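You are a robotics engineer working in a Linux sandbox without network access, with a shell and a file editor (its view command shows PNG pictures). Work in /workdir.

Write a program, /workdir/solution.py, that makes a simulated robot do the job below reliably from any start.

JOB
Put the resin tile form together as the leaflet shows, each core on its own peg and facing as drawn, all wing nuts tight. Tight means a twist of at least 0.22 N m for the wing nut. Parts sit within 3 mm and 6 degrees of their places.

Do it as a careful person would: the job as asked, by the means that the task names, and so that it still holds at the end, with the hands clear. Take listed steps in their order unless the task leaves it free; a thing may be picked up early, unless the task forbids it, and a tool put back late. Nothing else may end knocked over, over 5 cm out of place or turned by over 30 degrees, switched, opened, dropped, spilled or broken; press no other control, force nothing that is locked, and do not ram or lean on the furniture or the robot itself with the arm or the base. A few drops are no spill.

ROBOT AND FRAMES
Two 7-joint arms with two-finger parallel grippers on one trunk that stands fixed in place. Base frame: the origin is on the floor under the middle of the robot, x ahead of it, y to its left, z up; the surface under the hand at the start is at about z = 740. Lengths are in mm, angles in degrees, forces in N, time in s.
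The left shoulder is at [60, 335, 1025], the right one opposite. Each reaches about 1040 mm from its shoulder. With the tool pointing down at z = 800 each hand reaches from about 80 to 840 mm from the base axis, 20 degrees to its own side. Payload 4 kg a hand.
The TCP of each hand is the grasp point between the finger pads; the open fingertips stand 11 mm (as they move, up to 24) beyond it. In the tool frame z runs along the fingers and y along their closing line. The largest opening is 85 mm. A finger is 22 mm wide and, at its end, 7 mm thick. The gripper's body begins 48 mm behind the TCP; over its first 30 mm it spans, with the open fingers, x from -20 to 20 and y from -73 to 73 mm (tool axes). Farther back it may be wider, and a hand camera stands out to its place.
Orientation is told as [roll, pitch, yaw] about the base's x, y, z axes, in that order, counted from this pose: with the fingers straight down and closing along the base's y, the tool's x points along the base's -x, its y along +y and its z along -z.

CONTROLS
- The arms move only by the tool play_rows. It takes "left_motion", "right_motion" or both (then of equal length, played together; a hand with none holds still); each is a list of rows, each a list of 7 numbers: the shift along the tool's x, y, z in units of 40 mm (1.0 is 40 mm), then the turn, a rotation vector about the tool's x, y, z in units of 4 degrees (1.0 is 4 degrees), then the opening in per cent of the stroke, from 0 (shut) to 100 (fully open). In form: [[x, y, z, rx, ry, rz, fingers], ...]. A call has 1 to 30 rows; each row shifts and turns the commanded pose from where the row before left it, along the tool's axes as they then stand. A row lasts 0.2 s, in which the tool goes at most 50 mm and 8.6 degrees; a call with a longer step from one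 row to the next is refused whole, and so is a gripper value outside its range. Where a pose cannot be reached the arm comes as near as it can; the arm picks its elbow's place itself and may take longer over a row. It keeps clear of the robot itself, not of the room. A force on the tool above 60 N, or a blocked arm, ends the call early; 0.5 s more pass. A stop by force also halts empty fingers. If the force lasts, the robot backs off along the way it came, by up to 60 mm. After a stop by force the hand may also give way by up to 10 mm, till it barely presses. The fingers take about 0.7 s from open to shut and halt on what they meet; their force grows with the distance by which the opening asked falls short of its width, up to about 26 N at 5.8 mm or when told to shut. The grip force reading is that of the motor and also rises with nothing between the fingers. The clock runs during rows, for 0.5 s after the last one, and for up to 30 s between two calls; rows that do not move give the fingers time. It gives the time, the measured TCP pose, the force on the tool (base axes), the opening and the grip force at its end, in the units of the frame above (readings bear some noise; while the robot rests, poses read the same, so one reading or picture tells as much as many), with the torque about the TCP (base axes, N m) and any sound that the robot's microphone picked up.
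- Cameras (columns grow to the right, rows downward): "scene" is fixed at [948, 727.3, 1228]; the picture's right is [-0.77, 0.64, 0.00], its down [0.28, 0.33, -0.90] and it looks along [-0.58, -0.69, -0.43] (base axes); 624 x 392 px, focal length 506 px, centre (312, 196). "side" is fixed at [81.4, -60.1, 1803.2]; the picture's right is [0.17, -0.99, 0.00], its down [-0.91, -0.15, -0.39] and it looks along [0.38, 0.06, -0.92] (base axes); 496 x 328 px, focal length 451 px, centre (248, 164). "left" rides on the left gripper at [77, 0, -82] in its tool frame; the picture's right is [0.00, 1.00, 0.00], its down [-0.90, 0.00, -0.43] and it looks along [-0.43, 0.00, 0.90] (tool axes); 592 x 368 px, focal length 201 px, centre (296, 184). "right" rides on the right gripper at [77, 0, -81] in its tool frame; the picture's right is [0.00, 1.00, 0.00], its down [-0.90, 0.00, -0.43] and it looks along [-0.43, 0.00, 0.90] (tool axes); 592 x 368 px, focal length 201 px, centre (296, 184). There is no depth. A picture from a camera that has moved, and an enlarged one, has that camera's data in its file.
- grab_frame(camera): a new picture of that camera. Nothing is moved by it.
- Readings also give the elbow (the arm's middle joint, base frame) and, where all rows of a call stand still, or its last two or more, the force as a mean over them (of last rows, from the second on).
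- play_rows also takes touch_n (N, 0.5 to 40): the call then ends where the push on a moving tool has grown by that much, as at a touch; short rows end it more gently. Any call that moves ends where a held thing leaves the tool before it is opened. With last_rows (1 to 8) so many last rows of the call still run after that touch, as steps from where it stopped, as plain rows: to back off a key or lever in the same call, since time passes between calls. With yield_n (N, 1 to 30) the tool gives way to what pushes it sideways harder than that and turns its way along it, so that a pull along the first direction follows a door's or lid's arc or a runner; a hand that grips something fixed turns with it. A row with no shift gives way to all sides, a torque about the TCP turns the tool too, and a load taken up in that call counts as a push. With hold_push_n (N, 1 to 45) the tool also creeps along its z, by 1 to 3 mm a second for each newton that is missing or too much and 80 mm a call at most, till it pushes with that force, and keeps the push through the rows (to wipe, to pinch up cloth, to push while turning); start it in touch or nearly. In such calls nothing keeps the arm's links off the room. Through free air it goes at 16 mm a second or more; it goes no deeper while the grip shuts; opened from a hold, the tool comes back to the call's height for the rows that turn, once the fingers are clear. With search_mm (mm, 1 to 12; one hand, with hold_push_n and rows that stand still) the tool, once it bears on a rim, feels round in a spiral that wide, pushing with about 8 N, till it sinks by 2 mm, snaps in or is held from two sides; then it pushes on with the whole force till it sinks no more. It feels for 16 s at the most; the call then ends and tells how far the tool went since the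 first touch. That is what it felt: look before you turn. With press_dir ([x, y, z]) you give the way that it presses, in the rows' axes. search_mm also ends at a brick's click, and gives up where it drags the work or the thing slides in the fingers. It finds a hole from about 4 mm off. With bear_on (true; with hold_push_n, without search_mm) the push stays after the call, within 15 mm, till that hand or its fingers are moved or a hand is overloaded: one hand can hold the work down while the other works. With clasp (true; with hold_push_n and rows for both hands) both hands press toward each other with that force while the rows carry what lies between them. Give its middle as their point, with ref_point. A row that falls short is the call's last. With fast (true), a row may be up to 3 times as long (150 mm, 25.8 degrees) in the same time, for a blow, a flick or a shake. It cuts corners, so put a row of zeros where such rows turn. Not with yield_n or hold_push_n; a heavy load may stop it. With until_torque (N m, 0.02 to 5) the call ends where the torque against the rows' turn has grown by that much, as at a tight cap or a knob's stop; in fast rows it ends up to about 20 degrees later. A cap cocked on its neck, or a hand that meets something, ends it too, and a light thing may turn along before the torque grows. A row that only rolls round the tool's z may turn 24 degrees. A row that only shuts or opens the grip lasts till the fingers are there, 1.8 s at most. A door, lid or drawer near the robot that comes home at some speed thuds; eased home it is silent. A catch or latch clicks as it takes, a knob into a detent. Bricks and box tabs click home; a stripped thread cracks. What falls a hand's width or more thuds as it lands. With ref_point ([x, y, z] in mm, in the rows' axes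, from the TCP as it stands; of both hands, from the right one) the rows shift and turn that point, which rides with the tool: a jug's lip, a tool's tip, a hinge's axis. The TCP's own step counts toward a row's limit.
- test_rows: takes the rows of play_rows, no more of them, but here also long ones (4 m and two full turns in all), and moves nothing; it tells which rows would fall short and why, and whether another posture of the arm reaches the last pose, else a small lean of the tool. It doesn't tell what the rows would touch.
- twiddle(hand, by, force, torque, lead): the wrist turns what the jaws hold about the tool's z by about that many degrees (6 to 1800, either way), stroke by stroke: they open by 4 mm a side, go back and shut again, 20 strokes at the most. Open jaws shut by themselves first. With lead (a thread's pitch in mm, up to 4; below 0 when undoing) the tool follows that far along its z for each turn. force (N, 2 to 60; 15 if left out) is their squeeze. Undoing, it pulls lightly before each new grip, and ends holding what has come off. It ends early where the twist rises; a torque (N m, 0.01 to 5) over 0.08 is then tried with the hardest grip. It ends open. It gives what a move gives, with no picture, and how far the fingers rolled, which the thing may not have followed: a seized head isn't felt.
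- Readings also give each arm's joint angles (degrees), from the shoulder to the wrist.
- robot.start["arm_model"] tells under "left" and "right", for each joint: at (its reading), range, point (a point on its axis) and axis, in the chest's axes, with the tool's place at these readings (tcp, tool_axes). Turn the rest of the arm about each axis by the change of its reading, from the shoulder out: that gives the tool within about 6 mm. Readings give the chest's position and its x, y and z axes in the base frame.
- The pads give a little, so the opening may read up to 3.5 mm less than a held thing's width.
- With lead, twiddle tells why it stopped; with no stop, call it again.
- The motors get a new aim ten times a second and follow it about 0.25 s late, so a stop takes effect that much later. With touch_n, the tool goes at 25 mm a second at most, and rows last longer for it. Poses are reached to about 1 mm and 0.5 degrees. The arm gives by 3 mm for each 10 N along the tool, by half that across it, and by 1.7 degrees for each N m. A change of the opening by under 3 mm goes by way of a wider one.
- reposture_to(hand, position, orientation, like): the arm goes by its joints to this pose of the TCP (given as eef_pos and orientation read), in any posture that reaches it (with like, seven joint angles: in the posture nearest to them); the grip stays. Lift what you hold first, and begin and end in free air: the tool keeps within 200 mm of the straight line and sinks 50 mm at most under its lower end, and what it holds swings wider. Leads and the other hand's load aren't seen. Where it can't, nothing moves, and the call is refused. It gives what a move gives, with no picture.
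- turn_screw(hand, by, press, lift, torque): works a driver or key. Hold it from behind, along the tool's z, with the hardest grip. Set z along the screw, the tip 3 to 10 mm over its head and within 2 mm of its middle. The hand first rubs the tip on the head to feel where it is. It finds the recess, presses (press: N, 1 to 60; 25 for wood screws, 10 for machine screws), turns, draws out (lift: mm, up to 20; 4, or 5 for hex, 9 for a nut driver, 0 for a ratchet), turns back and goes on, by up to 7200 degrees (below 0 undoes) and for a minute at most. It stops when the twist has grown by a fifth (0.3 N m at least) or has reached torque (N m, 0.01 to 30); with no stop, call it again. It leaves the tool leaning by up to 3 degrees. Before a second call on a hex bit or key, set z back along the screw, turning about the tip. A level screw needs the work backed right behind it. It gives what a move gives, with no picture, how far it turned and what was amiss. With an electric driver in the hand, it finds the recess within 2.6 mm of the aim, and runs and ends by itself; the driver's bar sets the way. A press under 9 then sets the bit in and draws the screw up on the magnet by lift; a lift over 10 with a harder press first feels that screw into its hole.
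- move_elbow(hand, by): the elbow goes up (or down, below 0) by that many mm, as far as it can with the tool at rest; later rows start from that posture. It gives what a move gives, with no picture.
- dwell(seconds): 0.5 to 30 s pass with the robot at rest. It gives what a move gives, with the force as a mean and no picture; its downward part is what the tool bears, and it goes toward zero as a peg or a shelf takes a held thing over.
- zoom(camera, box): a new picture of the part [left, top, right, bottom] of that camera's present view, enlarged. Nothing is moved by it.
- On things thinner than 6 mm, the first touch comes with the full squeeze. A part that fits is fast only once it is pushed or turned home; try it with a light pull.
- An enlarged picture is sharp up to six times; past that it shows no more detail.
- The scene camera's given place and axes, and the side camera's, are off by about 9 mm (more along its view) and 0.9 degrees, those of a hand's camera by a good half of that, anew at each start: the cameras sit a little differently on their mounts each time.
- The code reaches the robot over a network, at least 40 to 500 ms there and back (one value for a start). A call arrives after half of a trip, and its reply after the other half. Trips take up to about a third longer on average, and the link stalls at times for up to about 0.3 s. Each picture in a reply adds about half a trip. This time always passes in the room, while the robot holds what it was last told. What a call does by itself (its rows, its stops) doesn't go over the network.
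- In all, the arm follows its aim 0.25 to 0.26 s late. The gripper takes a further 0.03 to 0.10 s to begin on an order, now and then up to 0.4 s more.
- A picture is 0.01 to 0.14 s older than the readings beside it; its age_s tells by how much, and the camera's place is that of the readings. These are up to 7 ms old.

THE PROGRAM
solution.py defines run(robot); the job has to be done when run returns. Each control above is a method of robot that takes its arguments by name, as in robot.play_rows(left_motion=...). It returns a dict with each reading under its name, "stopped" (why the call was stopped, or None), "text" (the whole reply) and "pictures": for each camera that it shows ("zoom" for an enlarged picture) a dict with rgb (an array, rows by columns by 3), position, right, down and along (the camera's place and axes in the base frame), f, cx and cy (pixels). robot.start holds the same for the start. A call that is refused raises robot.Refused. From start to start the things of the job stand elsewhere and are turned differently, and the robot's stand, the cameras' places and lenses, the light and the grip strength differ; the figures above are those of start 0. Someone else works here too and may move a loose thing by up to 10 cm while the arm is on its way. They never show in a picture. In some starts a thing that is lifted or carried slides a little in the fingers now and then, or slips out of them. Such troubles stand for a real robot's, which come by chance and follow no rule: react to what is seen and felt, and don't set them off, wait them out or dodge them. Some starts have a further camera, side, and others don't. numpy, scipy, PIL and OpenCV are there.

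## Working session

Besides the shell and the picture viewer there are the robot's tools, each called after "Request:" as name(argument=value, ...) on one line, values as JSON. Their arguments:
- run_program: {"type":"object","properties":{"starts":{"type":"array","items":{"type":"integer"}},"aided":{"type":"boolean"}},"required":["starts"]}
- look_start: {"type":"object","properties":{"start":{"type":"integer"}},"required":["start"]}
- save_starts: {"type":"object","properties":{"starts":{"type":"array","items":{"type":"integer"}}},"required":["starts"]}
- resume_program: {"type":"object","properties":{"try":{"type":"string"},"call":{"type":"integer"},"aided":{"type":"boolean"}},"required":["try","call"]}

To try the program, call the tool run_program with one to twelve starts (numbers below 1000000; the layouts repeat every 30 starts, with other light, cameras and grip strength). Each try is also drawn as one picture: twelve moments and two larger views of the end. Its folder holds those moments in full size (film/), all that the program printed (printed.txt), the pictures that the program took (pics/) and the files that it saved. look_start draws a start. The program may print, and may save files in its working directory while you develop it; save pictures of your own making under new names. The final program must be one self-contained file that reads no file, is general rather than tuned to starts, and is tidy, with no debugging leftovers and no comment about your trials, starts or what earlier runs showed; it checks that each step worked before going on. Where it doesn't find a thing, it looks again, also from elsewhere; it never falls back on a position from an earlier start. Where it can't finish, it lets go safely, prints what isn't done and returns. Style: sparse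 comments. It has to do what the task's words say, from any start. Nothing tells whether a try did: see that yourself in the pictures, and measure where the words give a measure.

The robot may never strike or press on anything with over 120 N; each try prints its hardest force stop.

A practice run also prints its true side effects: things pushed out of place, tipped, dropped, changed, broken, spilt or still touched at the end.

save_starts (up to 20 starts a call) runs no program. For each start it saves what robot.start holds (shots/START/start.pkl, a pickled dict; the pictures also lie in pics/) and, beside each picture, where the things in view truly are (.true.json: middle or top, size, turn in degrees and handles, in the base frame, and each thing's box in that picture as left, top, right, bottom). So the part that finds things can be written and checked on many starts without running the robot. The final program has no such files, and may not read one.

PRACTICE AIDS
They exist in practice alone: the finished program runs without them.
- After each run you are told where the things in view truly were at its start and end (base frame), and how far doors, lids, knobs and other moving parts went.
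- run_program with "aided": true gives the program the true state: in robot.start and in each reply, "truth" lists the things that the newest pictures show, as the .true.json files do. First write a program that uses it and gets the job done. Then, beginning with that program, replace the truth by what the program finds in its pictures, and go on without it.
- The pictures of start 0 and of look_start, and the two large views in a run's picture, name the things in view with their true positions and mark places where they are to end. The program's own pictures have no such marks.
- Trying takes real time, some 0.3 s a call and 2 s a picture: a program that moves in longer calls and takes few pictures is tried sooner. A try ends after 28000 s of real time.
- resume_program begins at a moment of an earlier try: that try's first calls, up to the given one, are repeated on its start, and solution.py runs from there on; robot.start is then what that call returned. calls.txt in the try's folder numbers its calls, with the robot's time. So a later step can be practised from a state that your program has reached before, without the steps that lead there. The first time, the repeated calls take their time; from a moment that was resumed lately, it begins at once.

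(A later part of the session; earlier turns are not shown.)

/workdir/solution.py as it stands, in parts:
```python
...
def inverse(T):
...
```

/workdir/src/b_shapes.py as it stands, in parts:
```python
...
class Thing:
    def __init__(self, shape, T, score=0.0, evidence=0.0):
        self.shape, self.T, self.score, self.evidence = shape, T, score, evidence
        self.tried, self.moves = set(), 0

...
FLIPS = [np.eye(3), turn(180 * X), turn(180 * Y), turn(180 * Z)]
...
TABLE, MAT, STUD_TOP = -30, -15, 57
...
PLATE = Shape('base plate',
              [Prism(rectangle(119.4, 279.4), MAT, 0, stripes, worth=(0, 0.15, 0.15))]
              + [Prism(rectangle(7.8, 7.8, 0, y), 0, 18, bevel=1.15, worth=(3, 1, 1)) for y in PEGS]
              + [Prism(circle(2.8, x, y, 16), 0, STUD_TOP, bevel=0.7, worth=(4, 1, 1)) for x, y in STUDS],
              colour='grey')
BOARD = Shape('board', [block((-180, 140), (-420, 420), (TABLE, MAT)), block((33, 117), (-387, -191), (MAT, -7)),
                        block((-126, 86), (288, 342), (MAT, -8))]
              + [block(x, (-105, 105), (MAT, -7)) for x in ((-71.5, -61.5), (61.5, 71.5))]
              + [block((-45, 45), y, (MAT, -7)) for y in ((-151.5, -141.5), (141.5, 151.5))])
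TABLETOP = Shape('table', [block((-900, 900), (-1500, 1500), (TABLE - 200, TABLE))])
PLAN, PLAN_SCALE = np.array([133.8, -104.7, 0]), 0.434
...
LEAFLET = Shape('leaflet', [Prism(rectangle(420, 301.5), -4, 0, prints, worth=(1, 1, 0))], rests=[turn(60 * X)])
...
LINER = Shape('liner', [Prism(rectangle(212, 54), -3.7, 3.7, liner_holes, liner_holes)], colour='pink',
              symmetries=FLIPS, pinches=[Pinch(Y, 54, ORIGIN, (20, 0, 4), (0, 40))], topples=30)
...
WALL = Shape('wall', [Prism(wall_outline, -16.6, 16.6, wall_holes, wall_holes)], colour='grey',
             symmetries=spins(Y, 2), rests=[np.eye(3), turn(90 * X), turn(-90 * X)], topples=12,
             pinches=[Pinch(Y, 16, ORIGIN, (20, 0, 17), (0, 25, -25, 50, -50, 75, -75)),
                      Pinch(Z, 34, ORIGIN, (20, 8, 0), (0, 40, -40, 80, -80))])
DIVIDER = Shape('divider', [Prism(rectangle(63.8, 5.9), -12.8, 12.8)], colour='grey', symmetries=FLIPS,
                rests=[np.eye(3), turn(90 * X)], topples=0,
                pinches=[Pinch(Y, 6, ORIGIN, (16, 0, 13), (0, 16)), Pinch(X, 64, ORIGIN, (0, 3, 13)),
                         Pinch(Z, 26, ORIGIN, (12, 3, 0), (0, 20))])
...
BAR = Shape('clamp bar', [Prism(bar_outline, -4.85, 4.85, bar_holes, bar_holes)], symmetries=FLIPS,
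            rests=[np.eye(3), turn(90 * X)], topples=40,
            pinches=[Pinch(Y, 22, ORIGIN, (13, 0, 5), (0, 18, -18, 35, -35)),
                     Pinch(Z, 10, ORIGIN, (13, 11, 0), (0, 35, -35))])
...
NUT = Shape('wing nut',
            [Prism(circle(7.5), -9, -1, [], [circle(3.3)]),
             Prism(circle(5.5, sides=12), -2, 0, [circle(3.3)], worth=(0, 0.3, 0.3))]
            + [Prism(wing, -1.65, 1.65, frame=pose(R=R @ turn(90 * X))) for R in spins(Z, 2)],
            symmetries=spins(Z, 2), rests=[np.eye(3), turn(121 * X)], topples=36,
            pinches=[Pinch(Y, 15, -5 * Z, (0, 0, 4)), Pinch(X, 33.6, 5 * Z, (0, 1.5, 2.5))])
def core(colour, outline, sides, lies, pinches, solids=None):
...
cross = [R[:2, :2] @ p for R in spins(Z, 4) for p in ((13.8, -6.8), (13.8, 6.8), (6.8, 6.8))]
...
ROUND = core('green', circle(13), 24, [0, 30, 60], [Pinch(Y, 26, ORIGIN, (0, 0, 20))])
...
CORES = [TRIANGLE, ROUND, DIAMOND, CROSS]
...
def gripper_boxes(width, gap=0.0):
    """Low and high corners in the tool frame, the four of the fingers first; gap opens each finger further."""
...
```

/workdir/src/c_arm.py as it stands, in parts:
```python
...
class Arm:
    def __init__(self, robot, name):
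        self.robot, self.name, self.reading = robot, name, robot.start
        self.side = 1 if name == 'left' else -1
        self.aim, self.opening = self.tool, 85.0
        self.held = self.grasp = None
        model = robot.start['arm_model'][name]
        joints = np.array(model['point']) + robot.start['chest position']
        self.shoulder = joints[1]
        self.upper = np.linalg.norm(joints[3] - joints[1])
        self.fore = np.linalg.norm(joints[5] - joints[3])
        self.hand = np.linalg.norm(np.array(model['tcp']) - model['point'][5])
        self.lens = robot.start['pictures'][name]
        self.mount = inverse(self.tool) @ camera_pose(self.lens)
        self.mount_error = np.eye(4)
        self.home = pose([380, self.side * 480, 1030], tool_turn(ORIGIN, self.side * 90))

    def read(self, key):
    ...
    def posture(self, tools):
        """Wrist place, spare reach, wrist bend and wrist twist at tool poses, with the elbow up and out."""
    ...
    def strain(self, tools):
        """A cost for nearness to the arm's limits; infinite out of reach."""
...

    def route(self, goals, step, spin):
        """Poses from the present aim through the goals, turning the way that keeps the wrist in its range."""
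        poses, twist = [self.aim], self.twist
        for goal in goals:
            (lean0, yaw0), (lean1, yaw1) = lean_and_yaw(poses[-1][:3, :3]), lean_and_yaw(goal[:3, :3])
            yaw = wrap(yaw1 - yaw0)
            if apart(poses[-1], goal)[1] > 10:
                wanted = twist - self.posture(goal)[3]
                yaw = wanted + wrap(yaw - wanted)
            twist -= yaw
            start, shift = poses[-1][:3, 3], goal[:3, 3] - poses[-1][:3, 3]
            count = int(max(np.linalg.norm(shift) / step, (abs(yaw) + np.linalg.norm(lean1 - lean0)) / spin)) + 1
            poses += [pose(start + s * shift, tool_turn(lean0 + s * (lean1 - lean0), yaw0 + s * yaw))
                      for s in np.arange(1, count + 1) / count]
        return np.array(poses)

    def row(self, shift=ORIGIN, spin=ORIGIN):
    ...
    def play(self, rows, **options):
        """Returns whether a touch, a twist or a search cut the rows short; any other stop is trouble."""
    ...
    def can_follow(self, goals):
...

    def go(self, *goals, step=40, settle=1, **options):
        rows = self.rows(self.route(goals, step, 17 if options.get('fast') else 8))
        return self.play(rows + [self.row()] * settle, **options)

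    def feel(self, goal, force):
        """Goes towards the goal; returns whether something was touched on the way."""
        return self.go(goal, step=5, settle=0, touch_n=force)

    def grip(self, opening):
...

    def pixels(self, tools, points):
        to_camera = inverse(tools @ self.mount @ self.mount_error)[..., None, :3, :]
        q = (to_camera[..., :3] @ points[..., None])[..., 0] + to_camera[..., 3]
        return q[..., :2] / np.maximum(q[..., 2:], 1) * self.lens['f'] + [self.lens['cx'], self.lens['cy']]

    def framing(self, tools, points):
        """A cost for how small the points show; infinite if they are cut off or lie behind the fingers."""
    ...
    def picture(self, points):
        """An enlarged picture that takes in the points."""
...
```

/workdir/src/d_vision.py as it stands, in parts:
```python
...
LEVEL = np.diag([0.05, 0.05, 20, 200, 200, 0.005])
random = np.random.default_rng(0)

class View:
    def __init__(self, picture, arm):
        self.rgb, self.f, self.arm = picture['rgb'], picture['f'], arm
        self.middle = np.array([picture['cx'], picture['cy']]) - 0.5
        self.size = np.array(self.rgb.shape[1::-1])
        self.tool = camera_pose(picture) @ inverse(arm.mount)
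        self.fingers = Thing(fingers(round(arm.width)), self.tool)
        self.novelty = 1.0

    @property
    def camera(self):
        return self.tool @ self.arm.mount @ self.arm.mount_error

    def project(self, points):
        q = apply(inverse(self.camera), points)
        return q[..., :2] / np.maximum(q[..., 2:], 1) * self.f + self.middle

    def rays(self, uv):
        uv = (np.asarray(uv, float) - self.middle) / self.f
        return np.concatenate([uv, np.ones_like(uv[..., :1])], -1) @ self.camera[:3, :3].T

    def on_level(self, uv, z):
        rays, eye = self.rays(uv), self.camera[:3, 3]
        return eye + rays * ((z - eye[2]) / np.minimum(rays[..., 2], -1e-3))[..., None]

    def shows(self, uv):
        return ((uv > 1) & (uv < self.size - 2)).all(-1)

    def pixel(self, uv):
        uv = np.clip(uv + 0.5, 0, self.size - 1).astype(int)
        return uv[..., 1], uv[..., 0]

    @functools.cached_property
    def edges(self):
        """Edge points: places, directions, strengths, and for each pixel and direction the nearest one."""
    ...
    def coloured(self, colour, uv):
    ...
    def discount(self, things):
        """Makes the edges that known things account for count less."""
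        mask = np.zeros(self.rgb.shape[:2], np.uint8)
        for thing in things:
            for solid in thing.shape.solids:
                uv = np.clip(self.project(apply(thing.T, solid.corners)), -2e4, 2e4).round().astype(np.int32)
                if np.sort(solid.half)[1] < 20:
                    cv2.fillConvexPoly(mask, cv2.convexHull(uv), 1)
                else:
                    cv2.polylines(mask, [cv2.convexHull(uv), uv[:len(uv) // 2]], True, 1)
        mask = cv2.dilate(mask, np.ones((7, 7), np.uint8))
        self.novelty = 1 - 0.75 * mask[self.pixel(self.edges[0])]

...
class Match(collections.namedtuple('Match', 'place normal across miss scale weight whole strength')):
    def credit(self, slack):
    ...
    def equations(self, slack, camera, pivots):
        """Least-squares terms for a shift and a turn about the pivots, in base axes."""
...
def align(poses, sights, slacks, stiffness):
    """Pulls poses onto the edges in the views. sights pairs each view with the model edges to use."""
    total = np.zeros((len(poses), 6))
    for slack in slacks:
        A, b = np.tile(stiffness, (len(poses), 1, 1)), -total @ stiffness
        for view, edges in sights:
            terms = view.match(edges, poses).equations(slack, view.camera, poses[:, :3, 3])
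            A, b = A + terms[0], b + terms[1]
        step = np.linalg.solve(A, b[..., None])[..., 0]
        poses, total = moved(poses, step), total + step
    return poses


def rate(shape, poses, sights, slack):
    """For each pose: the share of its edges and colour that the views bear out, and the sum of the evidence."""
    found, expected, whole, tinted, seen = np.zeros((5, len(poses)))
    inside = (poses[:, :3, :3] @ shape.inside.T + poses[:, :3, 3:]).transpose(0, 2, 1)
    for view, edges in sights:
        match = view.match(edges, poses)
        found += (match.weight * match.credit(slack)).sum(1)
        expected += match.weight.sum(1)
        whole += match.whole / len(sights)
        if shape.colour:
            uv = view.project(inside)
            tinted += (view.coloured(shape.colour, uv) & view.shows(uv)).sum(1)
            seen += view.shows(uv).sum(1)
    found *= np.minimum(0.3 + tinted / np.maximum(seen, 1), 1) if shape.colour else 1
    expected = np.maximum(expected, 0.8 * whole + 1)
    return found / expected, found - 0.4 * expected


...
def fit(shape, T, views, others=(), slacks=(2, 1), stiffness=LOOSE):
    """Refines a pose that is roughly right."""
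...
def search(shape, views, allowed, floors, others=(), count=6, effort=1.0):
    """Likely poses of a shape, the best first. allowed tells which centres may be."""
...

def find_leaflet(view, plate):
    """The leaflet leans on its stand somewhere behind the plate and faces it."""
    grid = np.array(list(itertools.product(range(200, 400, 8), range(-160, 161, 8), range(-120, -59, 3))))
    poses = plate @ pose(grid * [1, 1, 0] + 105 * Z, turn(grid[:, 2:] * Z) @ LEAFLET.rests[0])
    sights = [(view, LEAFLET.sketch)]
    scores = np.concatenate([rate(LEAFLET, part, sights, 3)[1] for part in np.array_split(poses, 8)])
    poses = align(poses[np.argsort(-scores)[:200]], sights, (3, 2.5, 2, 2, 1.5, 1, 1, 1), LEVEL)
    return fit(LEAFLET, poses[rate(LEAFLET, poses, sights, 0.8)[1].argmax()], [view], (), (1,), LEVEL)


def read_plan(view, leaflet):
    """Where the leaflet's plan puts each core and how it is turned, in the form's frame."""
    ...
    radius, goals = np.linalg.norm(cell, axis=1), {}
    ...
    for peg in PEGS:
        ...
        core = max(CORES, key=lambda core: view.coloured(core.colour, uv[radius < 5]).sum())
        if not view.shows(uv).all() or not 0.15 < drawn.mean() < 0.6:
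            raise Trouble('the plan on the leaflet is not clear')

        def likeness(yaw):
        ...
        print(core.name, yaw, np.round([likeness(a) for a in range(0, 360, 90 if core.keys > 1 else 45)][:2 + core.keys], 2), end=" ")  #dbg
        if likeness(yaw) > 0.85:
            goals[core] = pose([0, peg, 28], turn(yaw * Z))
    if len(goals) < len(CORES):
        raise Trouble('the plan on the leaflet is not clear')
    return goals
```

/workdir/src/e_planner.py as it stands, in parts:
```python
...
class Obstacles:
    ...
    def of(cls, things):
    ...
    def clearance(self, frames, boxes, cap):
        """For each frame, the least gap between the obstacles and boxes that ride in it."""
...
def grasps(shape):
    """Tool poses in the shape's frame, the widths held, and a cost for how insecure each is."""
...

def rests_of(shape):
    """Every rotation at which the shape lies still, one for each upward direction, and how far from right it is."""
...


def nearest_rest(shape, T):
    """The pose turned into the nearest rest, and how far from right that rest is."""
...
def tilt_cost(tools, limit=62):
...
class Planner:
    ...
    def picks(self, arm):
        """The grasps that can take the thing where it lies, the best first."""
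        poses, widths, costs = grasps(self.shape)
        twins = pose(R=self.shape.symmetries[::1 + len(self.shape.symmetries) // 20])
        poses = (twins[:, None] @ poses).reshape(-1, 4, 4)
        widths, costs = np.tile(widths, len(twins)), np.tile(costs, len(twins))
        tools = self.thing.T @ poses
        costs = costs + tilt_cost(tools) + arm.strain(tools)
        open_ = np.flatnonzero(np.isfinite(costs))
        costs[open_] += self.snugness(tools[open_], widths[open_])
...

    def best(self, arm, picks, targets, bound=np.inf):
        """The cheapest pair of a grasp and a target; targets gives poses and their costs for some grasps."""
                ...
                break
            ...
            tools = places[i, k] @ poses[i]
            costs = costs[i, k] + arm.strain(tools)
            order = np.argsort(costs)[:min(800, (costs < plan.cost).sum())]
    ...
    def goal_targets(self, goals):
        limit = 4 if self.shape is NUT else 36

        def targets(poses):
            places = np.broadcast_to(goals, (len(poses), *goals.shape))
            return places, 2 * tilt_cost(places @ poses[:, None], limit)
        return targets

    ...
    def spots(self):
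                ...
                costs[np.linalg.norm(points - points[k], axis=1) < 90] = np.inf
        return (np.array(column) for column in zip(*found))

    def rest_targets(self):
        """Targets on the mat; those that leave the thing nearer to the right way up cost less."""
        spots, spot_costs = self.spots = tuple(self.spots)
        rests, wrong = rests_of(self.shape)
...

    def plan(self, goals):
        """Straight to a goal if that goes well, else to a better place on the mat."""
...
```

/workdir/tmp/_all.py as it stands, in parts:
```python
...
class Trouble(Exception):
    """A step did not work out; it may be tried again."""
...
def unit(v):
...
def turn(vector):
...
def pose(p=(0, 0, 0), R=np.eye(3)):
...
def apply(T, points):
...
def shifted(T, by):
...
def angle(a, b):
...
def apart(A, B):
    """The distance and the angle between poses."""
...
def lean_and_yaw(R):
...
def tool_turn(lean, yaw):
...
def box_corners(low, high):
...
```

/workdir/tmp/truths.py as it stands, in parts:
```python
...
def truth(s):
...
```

View /workdir/tmp/a.png

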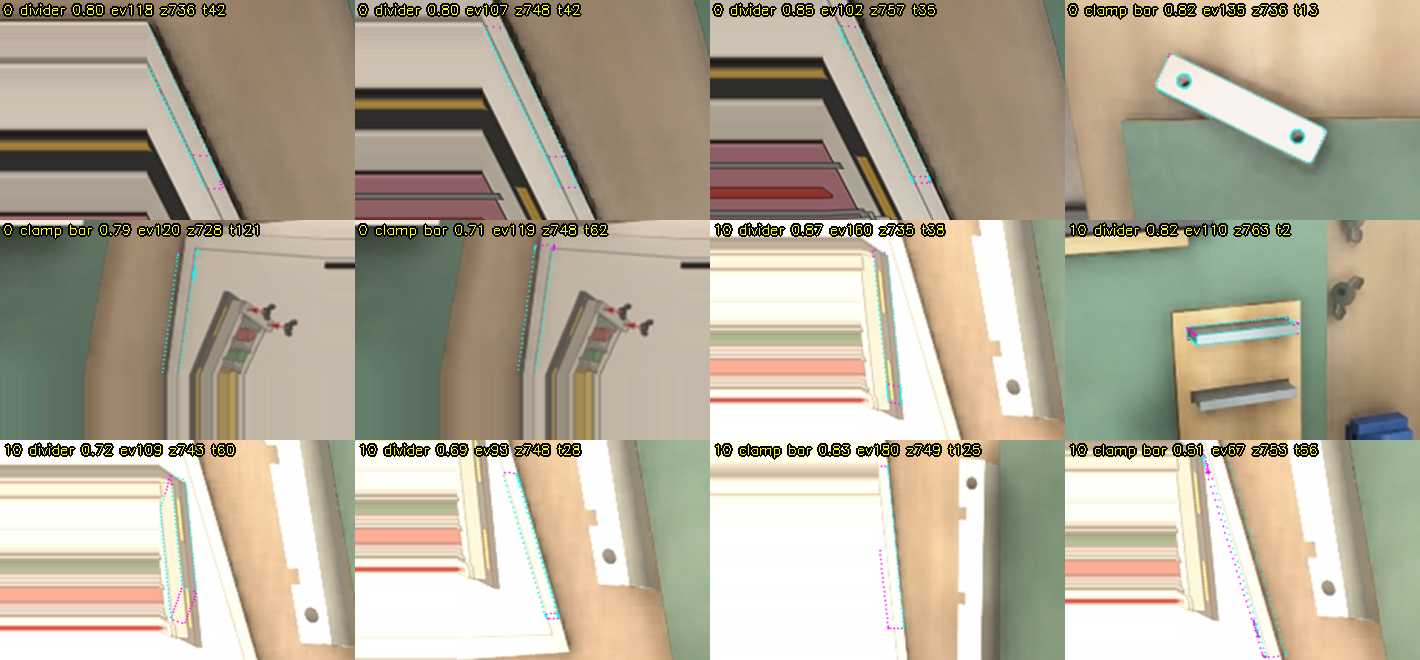

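```bash
cd /workdir; python - <<'E'
p='/workdir/src/d_vision.py'; s=open(p).read()
s=s.replace("if np.sort(solid.half)[1] < 20:","if np.sort(solid.half)[1] < 20 or thing.shape is LEAFLET:")
s=s.replace('''    def pixel(self, uv):''','''    def covers(self, poses, edges):
        """Which of the poses may bring some of the edges into the picture."""
        q = apply(inverse(self.camera), poses[:, :3, 3])
        margin = self.f * np.linalg.norm(edges[:, 0], axis=1).max() / np.maximum(q[:, 2:], 1)
        return np.flatnonzero((np.abs(self.project(poses[:, :3, 3]) - self.size / 2) < self.size / 2 + margin).all(1))

    def pixel(self, uv):''')
s=s.replace('''            terms = view.match(edges, poses).equations(slack, view.camera, poses[:, :3, 3])
            A, b = A + terms[0], b + terms[1]
''','''            k = view.covers(poses, edges)
            terms = view.match(edges, poses[k]).equations(slack, view.camera, poses[k, :3, 3])
            A[k] += terms[0]
            b[k] += terms[1]
''')
s=s.replace('''        match = view.match(edges, poses)
        found += (match.weight * match.credit(slack)).sum(1)
        expected += match.weight.sum(1)
        whole += match.whole / len(sights)
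        if shape.colour:
            uv = view.project(inside)
            tinted += (view.coloured(shape.colour, uv) & view.shows(uv)).sum(1)
            seen += view.shows(uv).sum(1)
''','''        k = view.covers(poses, edges)
        match = view.match(edges, poses[k])
        found[k] += (match.weight * match.credit(slack)).sum(1)
        expected[k] += match.weight.sum(1)
        whole[k] = np.maximum(whole[k], match.whole)
        if shape.colour:
            uv = view.project(inside[k])
            tinted[k] += (view.coloured(shape.colour, uv) & view.shows(uv)).sum(1)
            seen[k] += view.shows(uv).sum(1)
''')
s=s.replace("0.8 * whole + 1","0.6 * whole + 1")
open(p,'w').write(s)

p='/workdir/src/b_shapes.py'; s=open(p).read()
s=s.replace("self.tried, self.moves = set(), 0","self.views, self.tried, self.moves, self.misses = [], set(), 0, 0")
s=s.replace('''    @property
    def centre(self):''','''    def adopt(self, found):
        """Takes over a measured pose, keeping track of which of its like sides is which."""
        twins = found.T @ pose(R=self.shape.symmetries)
        self.T, self.score = twins[apart(twins, self.T)[1].argmin()], found.score

    def offset(self, T):
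        """How far it is from this pose, in distance and angle, like sides taken as the same."""
        distances, angles = apart(T @ pose(R=self.shape.symmetries), self.T)
        return distances[0], 0.0 if self.shape is ROUND and angles.min() < 9 else angles.min()

    @property
    def centre(self):''')
open(p,'w').write(s)

p='/workdir/src/c_arm.py'; s=open(p).read()
s=s.replace('''    def go(self, *goals, step=40, settle=1, **options):
        rows = self.rows(self.route(goals, step, 17 if options.get('fast') else 8))
        return self.play(rows + [self.row()] * settle, **options)

    def feel(self, goal, force):
        """Goes towards the goal; returns whether something was touched on the way."""
        return self.go(goal, step=5, settle=0, touch_n=force)
''','''    def go(self, *goals, step=30, spin=8, **options):
        return self.play(self.rows(self.route(goals, step, spin)) + [self.row()], **options)

    def feel(self, goal, way, distances, force):
        """Passes through the poses that lie these distances from the goal; returns whether it touched anything."""
        poses = shifted(goal, np.outer(distances, way))
        return self.play(self.rows(np.array([self.aim, *poses])), touch_n=force)
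''')
s=s.replace('''    def pixels(self, tools, points):''','''    @property
    def load(self):
        """The pose of the held thing."""
        return self.tool @ inverse(self.grasp)

    @property
    def boxes(self):
        return gripper_boxes(max(self.opening, self.width), 1)

    def lowest(self, tools):
        """The height of the lowest point of the gripper and of what it holds."""
        points = [box_corners(*box) for box in self.boxes]
        points += [apply(inverse(self.grasp), self.held.shape.corners)] if self.held else []
        return (tools[..., 2, :3] @ np.vstack(points).T).min(-1) + tools[..., 2, 3]

    def pixels(self, tools, points):''')
s+='''
    def pictures(self, shape, T, margin):
        """Pictures of a shape at about this pose, of a long one in two halves."""
        low, high = shape.bounds + [[-margin], [margin]]
        halves = [(low, high)] if shape.radius < 100 else [(low, high * [0.1, 1, 1]), (low * [0.1, 1, 1], high)]
        return [self.picture(apply(T, box_corners(*half))) for half in halves]
'''
open(p,'w').write(s)

p='/workdir/src/e_planner.py'; s=open(p).read()
s=s.replace('''        poses, widths, costs = grasps(self.shape)
        twins = pose(R=self.shape.symmetries[::1 + len(self.shape.symmetries) // 20])
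        poses = (twins[:, None] @ poses).reshape(-1, 4, 4)
        widths, costs = np.tile(widths, len(twins)), np.tile(costs, len(twins))
        tools = self.thing.T @ poses
        costs = costs + tilt_cost(tools) + arm.strain(tools)
''','''        poses, widths, costs = with_twins(self.shape, *grasps(self.shape))
        tools = self.thing.T @ poses
        costs = costs + tilt_cost(tools) + arm.reach(tools)
''')
s=s.replace("costs = costs[i, k] + arm.strain(tools)","costs = costs[i, k] + arm.reach(tools)")
s=s.replace('''def rests_of(shape):''','''def with_twins(shape, poses, *columns):
    twins = pose(R=shape.symmetries[::1 + len(shape.symmetries) // 20])
    return (twins[:, None] @ poses).reshape(-1, 4, 4), *(np.tile(column, len(twins)) for column in columns)


def rests_of(shape):''')
s=s.replace('''        return (np.array(column) for column in zip(*found))

    def rest_targets''','''        return [np.array(column) for column in zip(*found)]

    def rest_targets''')
s=s.replace("spots, spot_costs = self.spots = tuple(self.spots)","spots, spot_costs = self.spots")
s=s.replace('''        limit = 4 if self.shape is NUT else 36

        def targets(poses):
            places = np.broadcast_to(goals, (len(poses), *goals.shape))
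            return places, 2 * tilt_cost(places @ poses[:, None], limit)
''','''        limit = 9 if self.shape is NUT else 36

        def targets(poses):
            places = np.broadcast_to(goals, (len(poses), *goals.shape))
            return places, 2 * tilt_cost(places @ poses[:, None], limit)
''')
s=s.replace('''    def plan(self, goals):''','''    def onward(self, arm, targets):
        """The best target for the thing as the arm holds it now."""
        return self.best(arm, (arm.grasp[None], np.array([arm.span]), np.zeros(1)), targets)

    def plan(self, goals):''')
open(p,'w').write(s)
p='/workdir/src/c_arm.py'; s=open(p).read()
s=s.replace('''    def route(self, goals''','''    def reach(self, tools):
        """The strain of getting to tool poses from above."""
        return np.maximum(self.strain(tools), self.strain(shifted(tools, 110 * Z)))

    def route(self, goals''')
s=s.replace("self.held = self.grasp = None","self.held = self.grasp = self.span = None")
open(p,'w').write(s)
E
cat > src/f_bench.py <<'E'

# ---------------------------------------------------------------- the bench

PARTS = {LINER: 1, WALL: 2, DIVIDER: 5, **dict.fromkeys(CORES, 1), BAR: 2, NUT: 4}
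SURE = 0.42


def within(centre, radius):
    return lambda points, margin=0: np.linalg.norm((points - centre)[..., :2], axis=-1) < radius + margin


class Bench:
    """Knows where the things on the table are, and moves the hands among them to look."""

    def __init__(self, robot):
        self.arms = [Arm(robot, 'left'), Arm(robot, 'right')]
        self.table = Thing(TABLETOP, pose((740 - TABLE) * Z))
        self.things, self.placed = [self.table], []
        self.plate = self.board = None
        self.safe_height = 1010

    def others(self, *things):
        return [thing for thing in self.things if thing not in things]

    def loose(self, shape):
        return [thing for thing in self.others(*self.placed) if thing.shape is shape]

    def raised(self, arm, tool, extra=0):
        extra += 0.2 * arm.held.shape.radius if arm.held else 0
        return shifted(tool, max(self.safe_height + extra - arm.lowest(tool), 0) * Z)

    def gaps(self, arm, tools):
        obstacles = Obstacles.of(self.others(arm.held))
        gaps = obstacles.clearance(tools, arm.boxes, 15)
        if arm.held:
            gaps = np.minimum(gaps, obstacles.clearance(tools @ inverse(arm.grasp), arm.held.shape.bounds[None], 15))
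        return gaps

    def way(self, arm, goal):
        """Poses that lead to the goal above all that lies on the table, or None."""
        middle = (arm.aim[:3, 3] + goal[:3, 3]) / 2
        turns = [tool_turn(ORIGIN, lean_and_yaw(tool[:3, :3])[1]) for tool in (arm.aim, goal)]
        detours = [[]] + [[pose([x, middle[1], self.safe_height + 110], R) for R in turns] for x in (middle[0], 450)]
        for detour, extra in itertools.product(detours, (0, 60)):
            start, end = self.raised(arm, arm.aim, extra), self.raised(arm, goal, extra)
            way = [start, start, *detour, end, end, goal]
            poses = arm.route(way[:-1], 25, 8)
            gaps = self.gaps(arm, poses[apart(poses, start)[0].argmin():])
            if gaps.min() > max(min(gaps[0], gaps[-1]) - 3, 0) and arm.can_follow(way):
                return way
        return None

    def travel(self, arm, goal):
        if not self.try_travel(arm, goal):
            raise Trouble(f'the {arm.name} hand finds no way')

    def try_travel(self, arm, goal):
        for other in self.arms:
            if other is not arm and not other.held and goal is not arm.home:
                self.park(other)
        way = self.way(arm, goal)
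        log('travel', arm.name, P(goal), len(way or ()), v=2 if way else 1)  #dbg
        if way:
            arm.go(*way, **({} if arm.held else dict(step=60, spin=14, fast=True)))
        return bool(way)

    def park(self, arm):
        if apart(arm.aim, arm.home)[0] > 20:
            self.travel(arm, arm.home)

    def viewpoints(self, arm, points, direction, distance, leans, yaws):
        middle = (points.min(0) + points.max(0)) / 2
        out = unit((middle - arm.shoulder) * [1, 1, 0])
        leans = np.array(leans) @ [np.cross(out, Z), out]
        R = tool_turn(leans[:, None], arm.side * np.array(yaws))[:, :, None, None]
        sights = unit(unit(direction) + [ORIGIN, X / 4, -X / 4, Y / 4, -Y / 4, out / 2, -Z])
        ranges = np.array([1, 1.2, 1.45, 1.8])
        tools = pose(middle - distance * ranges[:, None] * sights[:, None] - R @ arm.mount[:3, 3], R)
        costs = (np.linalg.norm(leans, axis=1)[:, None, None, None] / 25 + angle(sights, direction)[:, None] / 7
                 + 6 * np.log(ranges) + 3 * arm.framing(tools, points) + arm.strain(tools)
                 + np.abs(arm.posture(tools)[3] - arm.twist) / 90 + 2 * (apart(arm.aim, arm.home)[0] < 20))
        costs[arm.lowest(tools) < self.safe_height] = np.inf
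        order = np.argsort(costs, axis=None)[:min(300, np.isfinite(costs).sum())]
        tools, costs = tools.reshape(-1, 4, 4)[order], costs.ravel()[order]
        return [(cost, arm, tool) for cost, tool, gap in zip(costs, tools, self.gaps(arm, tools)) if gap >= 15]

    def look(self, points, direction, distance, arms=None, leans=None, yaws=range(0, 360, 15)):
        """Brings a hand's camera to where it sees the points along about this direction; returns that arm."""
        leans = leans or list(itertools.product((-15, 0, 20, 40), (-20, 0, 20)))
        options = [option for arm in arms or self.arms
                   for option in self.viewpoints(arm, points, direction, distance, leans, yaws)]
        for _, arm, tool in sorted(options, key=lambda option: option[0])[:60:6]:
            if self.try_travel(arm, tool):
                return arm
        log('no view', points.mean(0), len(options))  #dbg
        return None

    def views(self, points, *how, **options):
        arm = self.look(points, *how, **options)
        return [arm.picture(points)] if arm else []

    def find_plate(self):
        level = self.table.centre[2]
        for x, y, arm in itertools.product((575, 475, 675), (0, 150, -150), self.arms):
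            views = self.views(box_corners((x - 175, y - 250, level), (x + 175, y + 250, level)), 0.2 * X - Z, 380, [arm])
            for found in search(PLATE, views, within(np.array([x, y, 0]), 300), [level + MAT], effort=2)[:1]:
                log('plate', P(found.T), found.score, pic=(views, [found]))  #dbg
                if found.score > 0.68:
                    return found
        raise Trouble('the base plate is nowhere to be seen')

    def find_leaflet(self):
        """Returns the leaflet and where its plan puts the cores."""
        points = apply(self.board.T, box_corners((190, -260, TABLE), (400, 260, 130)))
        for aside, arm in itertools.product((0, 0.3, -0.3), self.arms):
            for view in self.views(points, [0.75, aside, -1], 480, [arm]):
                leaflet = fit_leaflet(view, self.board.T)
                close = arm.picture(apply(leaflet.T, PLAN + box_corners((-90, -55, 0), (90, 55, 0))))
                leaflet = fit(LEAFLET, leaflet.T, [view, close], (), (1.5,), 10 * LEVEL)
                log('leaflet', P(leaflet.T), leaflet.score, pic=([view, close], [leaflet]))  #dbg
                goals = read_plan(close, leaflet.T)
                if len(goals) == len(CORES):
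                    return leaflet, goals
        raise Trouble('the leaflet cannot be read')

    def calibrate(self):
        points, sightings = apply(self.plate.T, box_corners((-75, -150, 0), (75, 150, 0))), []
        for arm in self.arms:
            out = unit((self.plate.centre - arm.shoulder) * [1, 1, 0])
            for lean, roll, yaw, ahead, aside in ((0, 0, 0, 0.1, 0), (15, -20, 30, 0.4, -0.3), (25, 20, 90, 0.4, 0.3),
                                                  (5, -20, 170, 0.1, -0.3), (30, 0, 200, 0.3, 0)):
                for view in self.views(points, ahead * out + aside * np.cross(Z, out) - Z, 260, [arm],
                                       [(lean, roll), (lean + 15, roll)], range(yaw - 45, yaw + 46, 15)):
                    found = search(PLATE, [view], within(self.plate.centre, 25), [self.plate.centre[2] + MAT], count=3)
                    sightings += [(view, plate.T) for plate in found[:1] if plate.score > 0.6
                                  and apart(plate.T, self.plate.T)[1] < 8]
        if min(sum(view.arm is arm for view, _ in sightings) for arm in self.arms) < 3:
            raise Trouble('the base plate is not seen well enough')
        self.plate.T = calibrate(sightings, self.arms)
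        log('calibrated', len(sightings), P(self.plate.T), [P(arm.mount_error) for arm in self.arms])  #dbg
        log('resid', np.std([fit(PLATE, self.plate.T, [v]).centre - self.plate.centre for v, _ in sightings], 0))  #dbg

    def set_up(self):
        """Finds all that is needed; returns where the leaflet puts the cores."""
        self.plate = self.find_plate()
        self.board = Thing(BOARD, self.plate.T @ pose(R=turn(180 * Z * (self.plate.T[0, 0] < 0))))
        self.things += [self.plate, self.board]
        leaflet, goals = self.find_leaflet()
        self.things.append(leaflet)
        self.safe_height = self.plate.centre[2] + 80
        rough = self.plate.T
        self.calibrate()
        leaflet.T, self.board.T = (self.plate.T @ inverse(rough) @ thing.T for thing in (leaflet, self.board))
        self.table.T = self.board.T
        self.safe_height = self.plate.centre[2] + 75
        views = self.scan(0)
        self.board.T = self.table.T = fit(BOARD, self.board.T, views, [self.plate], (4, 2, 1), FLAT).T
        leaflet.T = fit(LEAFLET, leaflet.T, views, (), (4, 2, 1), LEVEL).T
        log('board', P(self.board.T), P(leaflet.T))  #dbg
        for shape in PARTS:
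            self.discover(shape, views)
        return goals

    def scan(self, slant):
        """Overlapping views of the whole work space."""
        views = []
        for y in range(520, -521, -130):
            for x in (90, -90)[::1 if y % 260 else -1]:
                points = apply(self.board.T, box_corners((x - 150, y - 140, MAT), (x + 150, y + 140, MAT)))
                views += self.views(points, [0.1 - x / 600, slant, -1], 330, [self.arms[int(points[:, 1].mean() < 0)]])
        keep('scan', views, self)  #dbg
        return views

    def floors(self, centre=None):
        inside = centre is not None and np.linalg.norm(centre - self.plate.centre) < 200
        return self.plate.centre[2] + np.array([TABLE, MAT, -8] + [0, 8, 34] * bool(inside))

    def plausible(self, found, others):
        """Whether a pose lies on something, and in nothing."""
        inner = apply(found.T, np.vstack([found.shape.inside, found.shape.inside.mean(0)]))
        depth = min(solid.depth(apply(inverse(other.T), inner)).min() for other in others for solid in other.shape.solids)
        twin = any(np.linalg.norm(found.centre - other.centre) < 10 for other in others if other.shape is found.shape)
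        return (found.score > SURE - 0.12 * (found.shape is LINER) and depth > -5 and not twin
                and Obstacles.of(others).clearance(found.T[None], found.shape.bounds[None], 9)[0] < 6)

    def discover(self, shape, views):
        """Adds the missing parts of a shape that the views show."""
        def allowed(points, margin=0):
            x, y, z = np.moveaxis(apply(inverse(self.board.T), points), -1, 0)
            return (np.abs(x) < 250 + margin) & (np.abs(y) < 660) & (z > TABLE - 2) & (z < 60)

        for found in search(shape, views, allowed, self.floors(), self.things, 4 * PARTS[shape] + 4, 0.6):
            log('candidate', shape.name, P(found.T), found.score, found.evidence, self.plausible(found, self.things), v=2)  #dbg
            if sum(thing.shape is shape for thing in self.things) < PARTS[shape] and self.plausible(found, self.things):
                self.things.append(found)
                log('found', shape.name, P(found.T), found.score, found.evidence)  #dbg

    def close_views(self, thing, spread):
        """Views from two sides of where the thing may be."""
        shape = thing.shape
        axis = turn(random.uniform(-30, 30) * Z) @ (0.45 * Y)
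        if shape in CORES and abs(thing.T[2, 2]) < 0.7:
            axis = 0.9 * unit(thing.T[:3, 2] * [1, 1, 0])
        elif shape.radius > 30:
            axis = 0.45 * unit(np.cross(Z, thing.T[:3, 0]) + 0.01 * Y)
        points = apply(thing.T, box_corners(*(shape.bounds + [[-spread], [spread]])))
        if spread > 50:
            half = np.array([1, 1, 0]) * (spread + min(shape.radius, 60)) + 20 * Z
            points, axis = box_corners(thing.centre - half, thing.centre + half), 0.3 * unit(axis)
        views = []
        for sense in (1, -1):
            arm = self.look(points, sense * axis - Z, 175 + 0.4 * np.ptp(points, axis=0).max())
            if arm:
                views += [arm.picture(points)] if spread > 50 else arm.pictures(shape, thing.T, spread)
        return views

    def settled(self, found, views, others):
        """The pose put flat on its floor, if the views bear that out."""
        T = nearest_rest(found.shape, found.T)[0]
        drops = self.floors(found.centre) + 0.3 - apply(T, found.shape.corners)[:, 2].min()
        drop = drops[np.abs(drops).argmin()]
        if apart(T, found.T)[1] < 7 and abs(drop) < 2.5:
            flat = fit(found.shape, shifted(T, drop * Z), views, others, (1,), FLAT)
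            log('settle', drop, apart(T, found.T)[1], found.score, flat.score, v=2)  #dbg
            if flat.score > 0.88 * found.score:
                return flat
        return found

    def locate(self, thing, spread):
        """Looks for the thing about where it should be; returns whether it is there."""
        shape, others, views = thing.shape, self.others(thing), self.close_views(thing, spread)
        found = search(shape, views, within(thing.centre, spread + 12), self.floors(thing.centre), others, 5, 1 + spread / 100)
        starts = [thing.T] + [best.T @ pose(R=R) for best in found[:1] for R in FLIPS[:2]]
        found = [fit(shape, T, views, others, (1,)) for T in starts + [other.T for other in found[1:4]]]
        log('locate', shape.name, spread, [f'{f.score:.2f}/{f.evidence:.0f}' for f in found], v=2)  #dbg
        found = [one for one in found if self.plausible(one, others)]
        if found:
            before = thing.T  #dbg
            thing.adopt(self.settled(max(found, key=lambda one: one.evidence), views, others))
            thing.views = views
            log('located', shape.name, P(thing.T), thing.score, 'moved', apart(before, thing.T), truth(thing), pic=(views, [thing], others))  #dbg
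        else:  #dbg
            log('NOT located', shape.name, spread, pic=(views, [thing], others))  #dbg
        return bool(found)

    def inspect(self, thing):
        before = thing.T
        if not self.locate(thing, 14) and not (self.locate(thing, 115) and self.locate(thing, 14)):
            self.things.remove(thing)
            raise Trouble(f'a {thing.shape.name} is not where it was')
        distance, turned = thing.offset(before)
        if distance > 12 or turned > 25:
            self.locate(thing, 14)

    def measure_form(self, *parts):
        """Measures again where the plate lies, which is loose in its frame, and these parts on it."""
        points = apply(self.plate.T, box_corners((-65, -145, 0), (65, 145, 45)))
        views = [view for sense in (1, -1) for view in self.views(points, [0.15, 0.4 * sense, -1], 270)]
        plate = fit(PLATE, self.plate.T, views, self.others(self.plate), (1.5, 1), FLAT)
        log('form', P(inverse(self.plate.T) @ plate.T), plate.score, pic=(views, [plate], self.others(self.plate)))  #dbg
        if plate.score > SURE:
            for thing in self.placed:
                thing.T = plate.T @ inverse(self.plate.T) @ thing.T
            self.plate.T = plate.T
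        for thing in parts:
            thing.adopt(fit(thing.shape, thing.T, views, self.others(thing), (1,), FLAT))
            log(' part', thing.shape.name, P(inverse(self.plate.T) @ thing.T), thing.score)  #dbg
E
python - <<'E'
p='/workdir/src/d_vision.py'; s=open(p).read()
s=s.replace("def find_leaflet(","def fit_leaflet(")
s=s.replace("random = np.random","FLAT = np.diag([0.05, 0.05, 1e5, 1e6, 1e6, 0.005])\nrandom = np.random")
s=s.replace('''        if not view.shows(uv).all() or not 0.15 < drawn.mean() < 0.6:
            raise Trouble('the plan on the leaflet is not clear')
''','''        if not view.shows(uv).all() or not 0.15 < drawn.mean() < 0.6:
            continue
''')
s=s.replace('''    if len(goals) < len(CORES):
        raise Trouble('the plan on the leaflet is not clear')
''','')
import re
s=re.sub(r"        print\(core.name.*#dbg\n","        log(core.name, yaw, np.array([likeness(a) for a in range(0, 360, 90 if core.keys > 1 else 45)][:4]), v=2)  #dbg\n",s)
s=s.replace("if likeness(yaw) > 0.85:","if likeness(yaw) > 0.9:")
open(p,'w').write(s)
E
```

```text
(no output)
```

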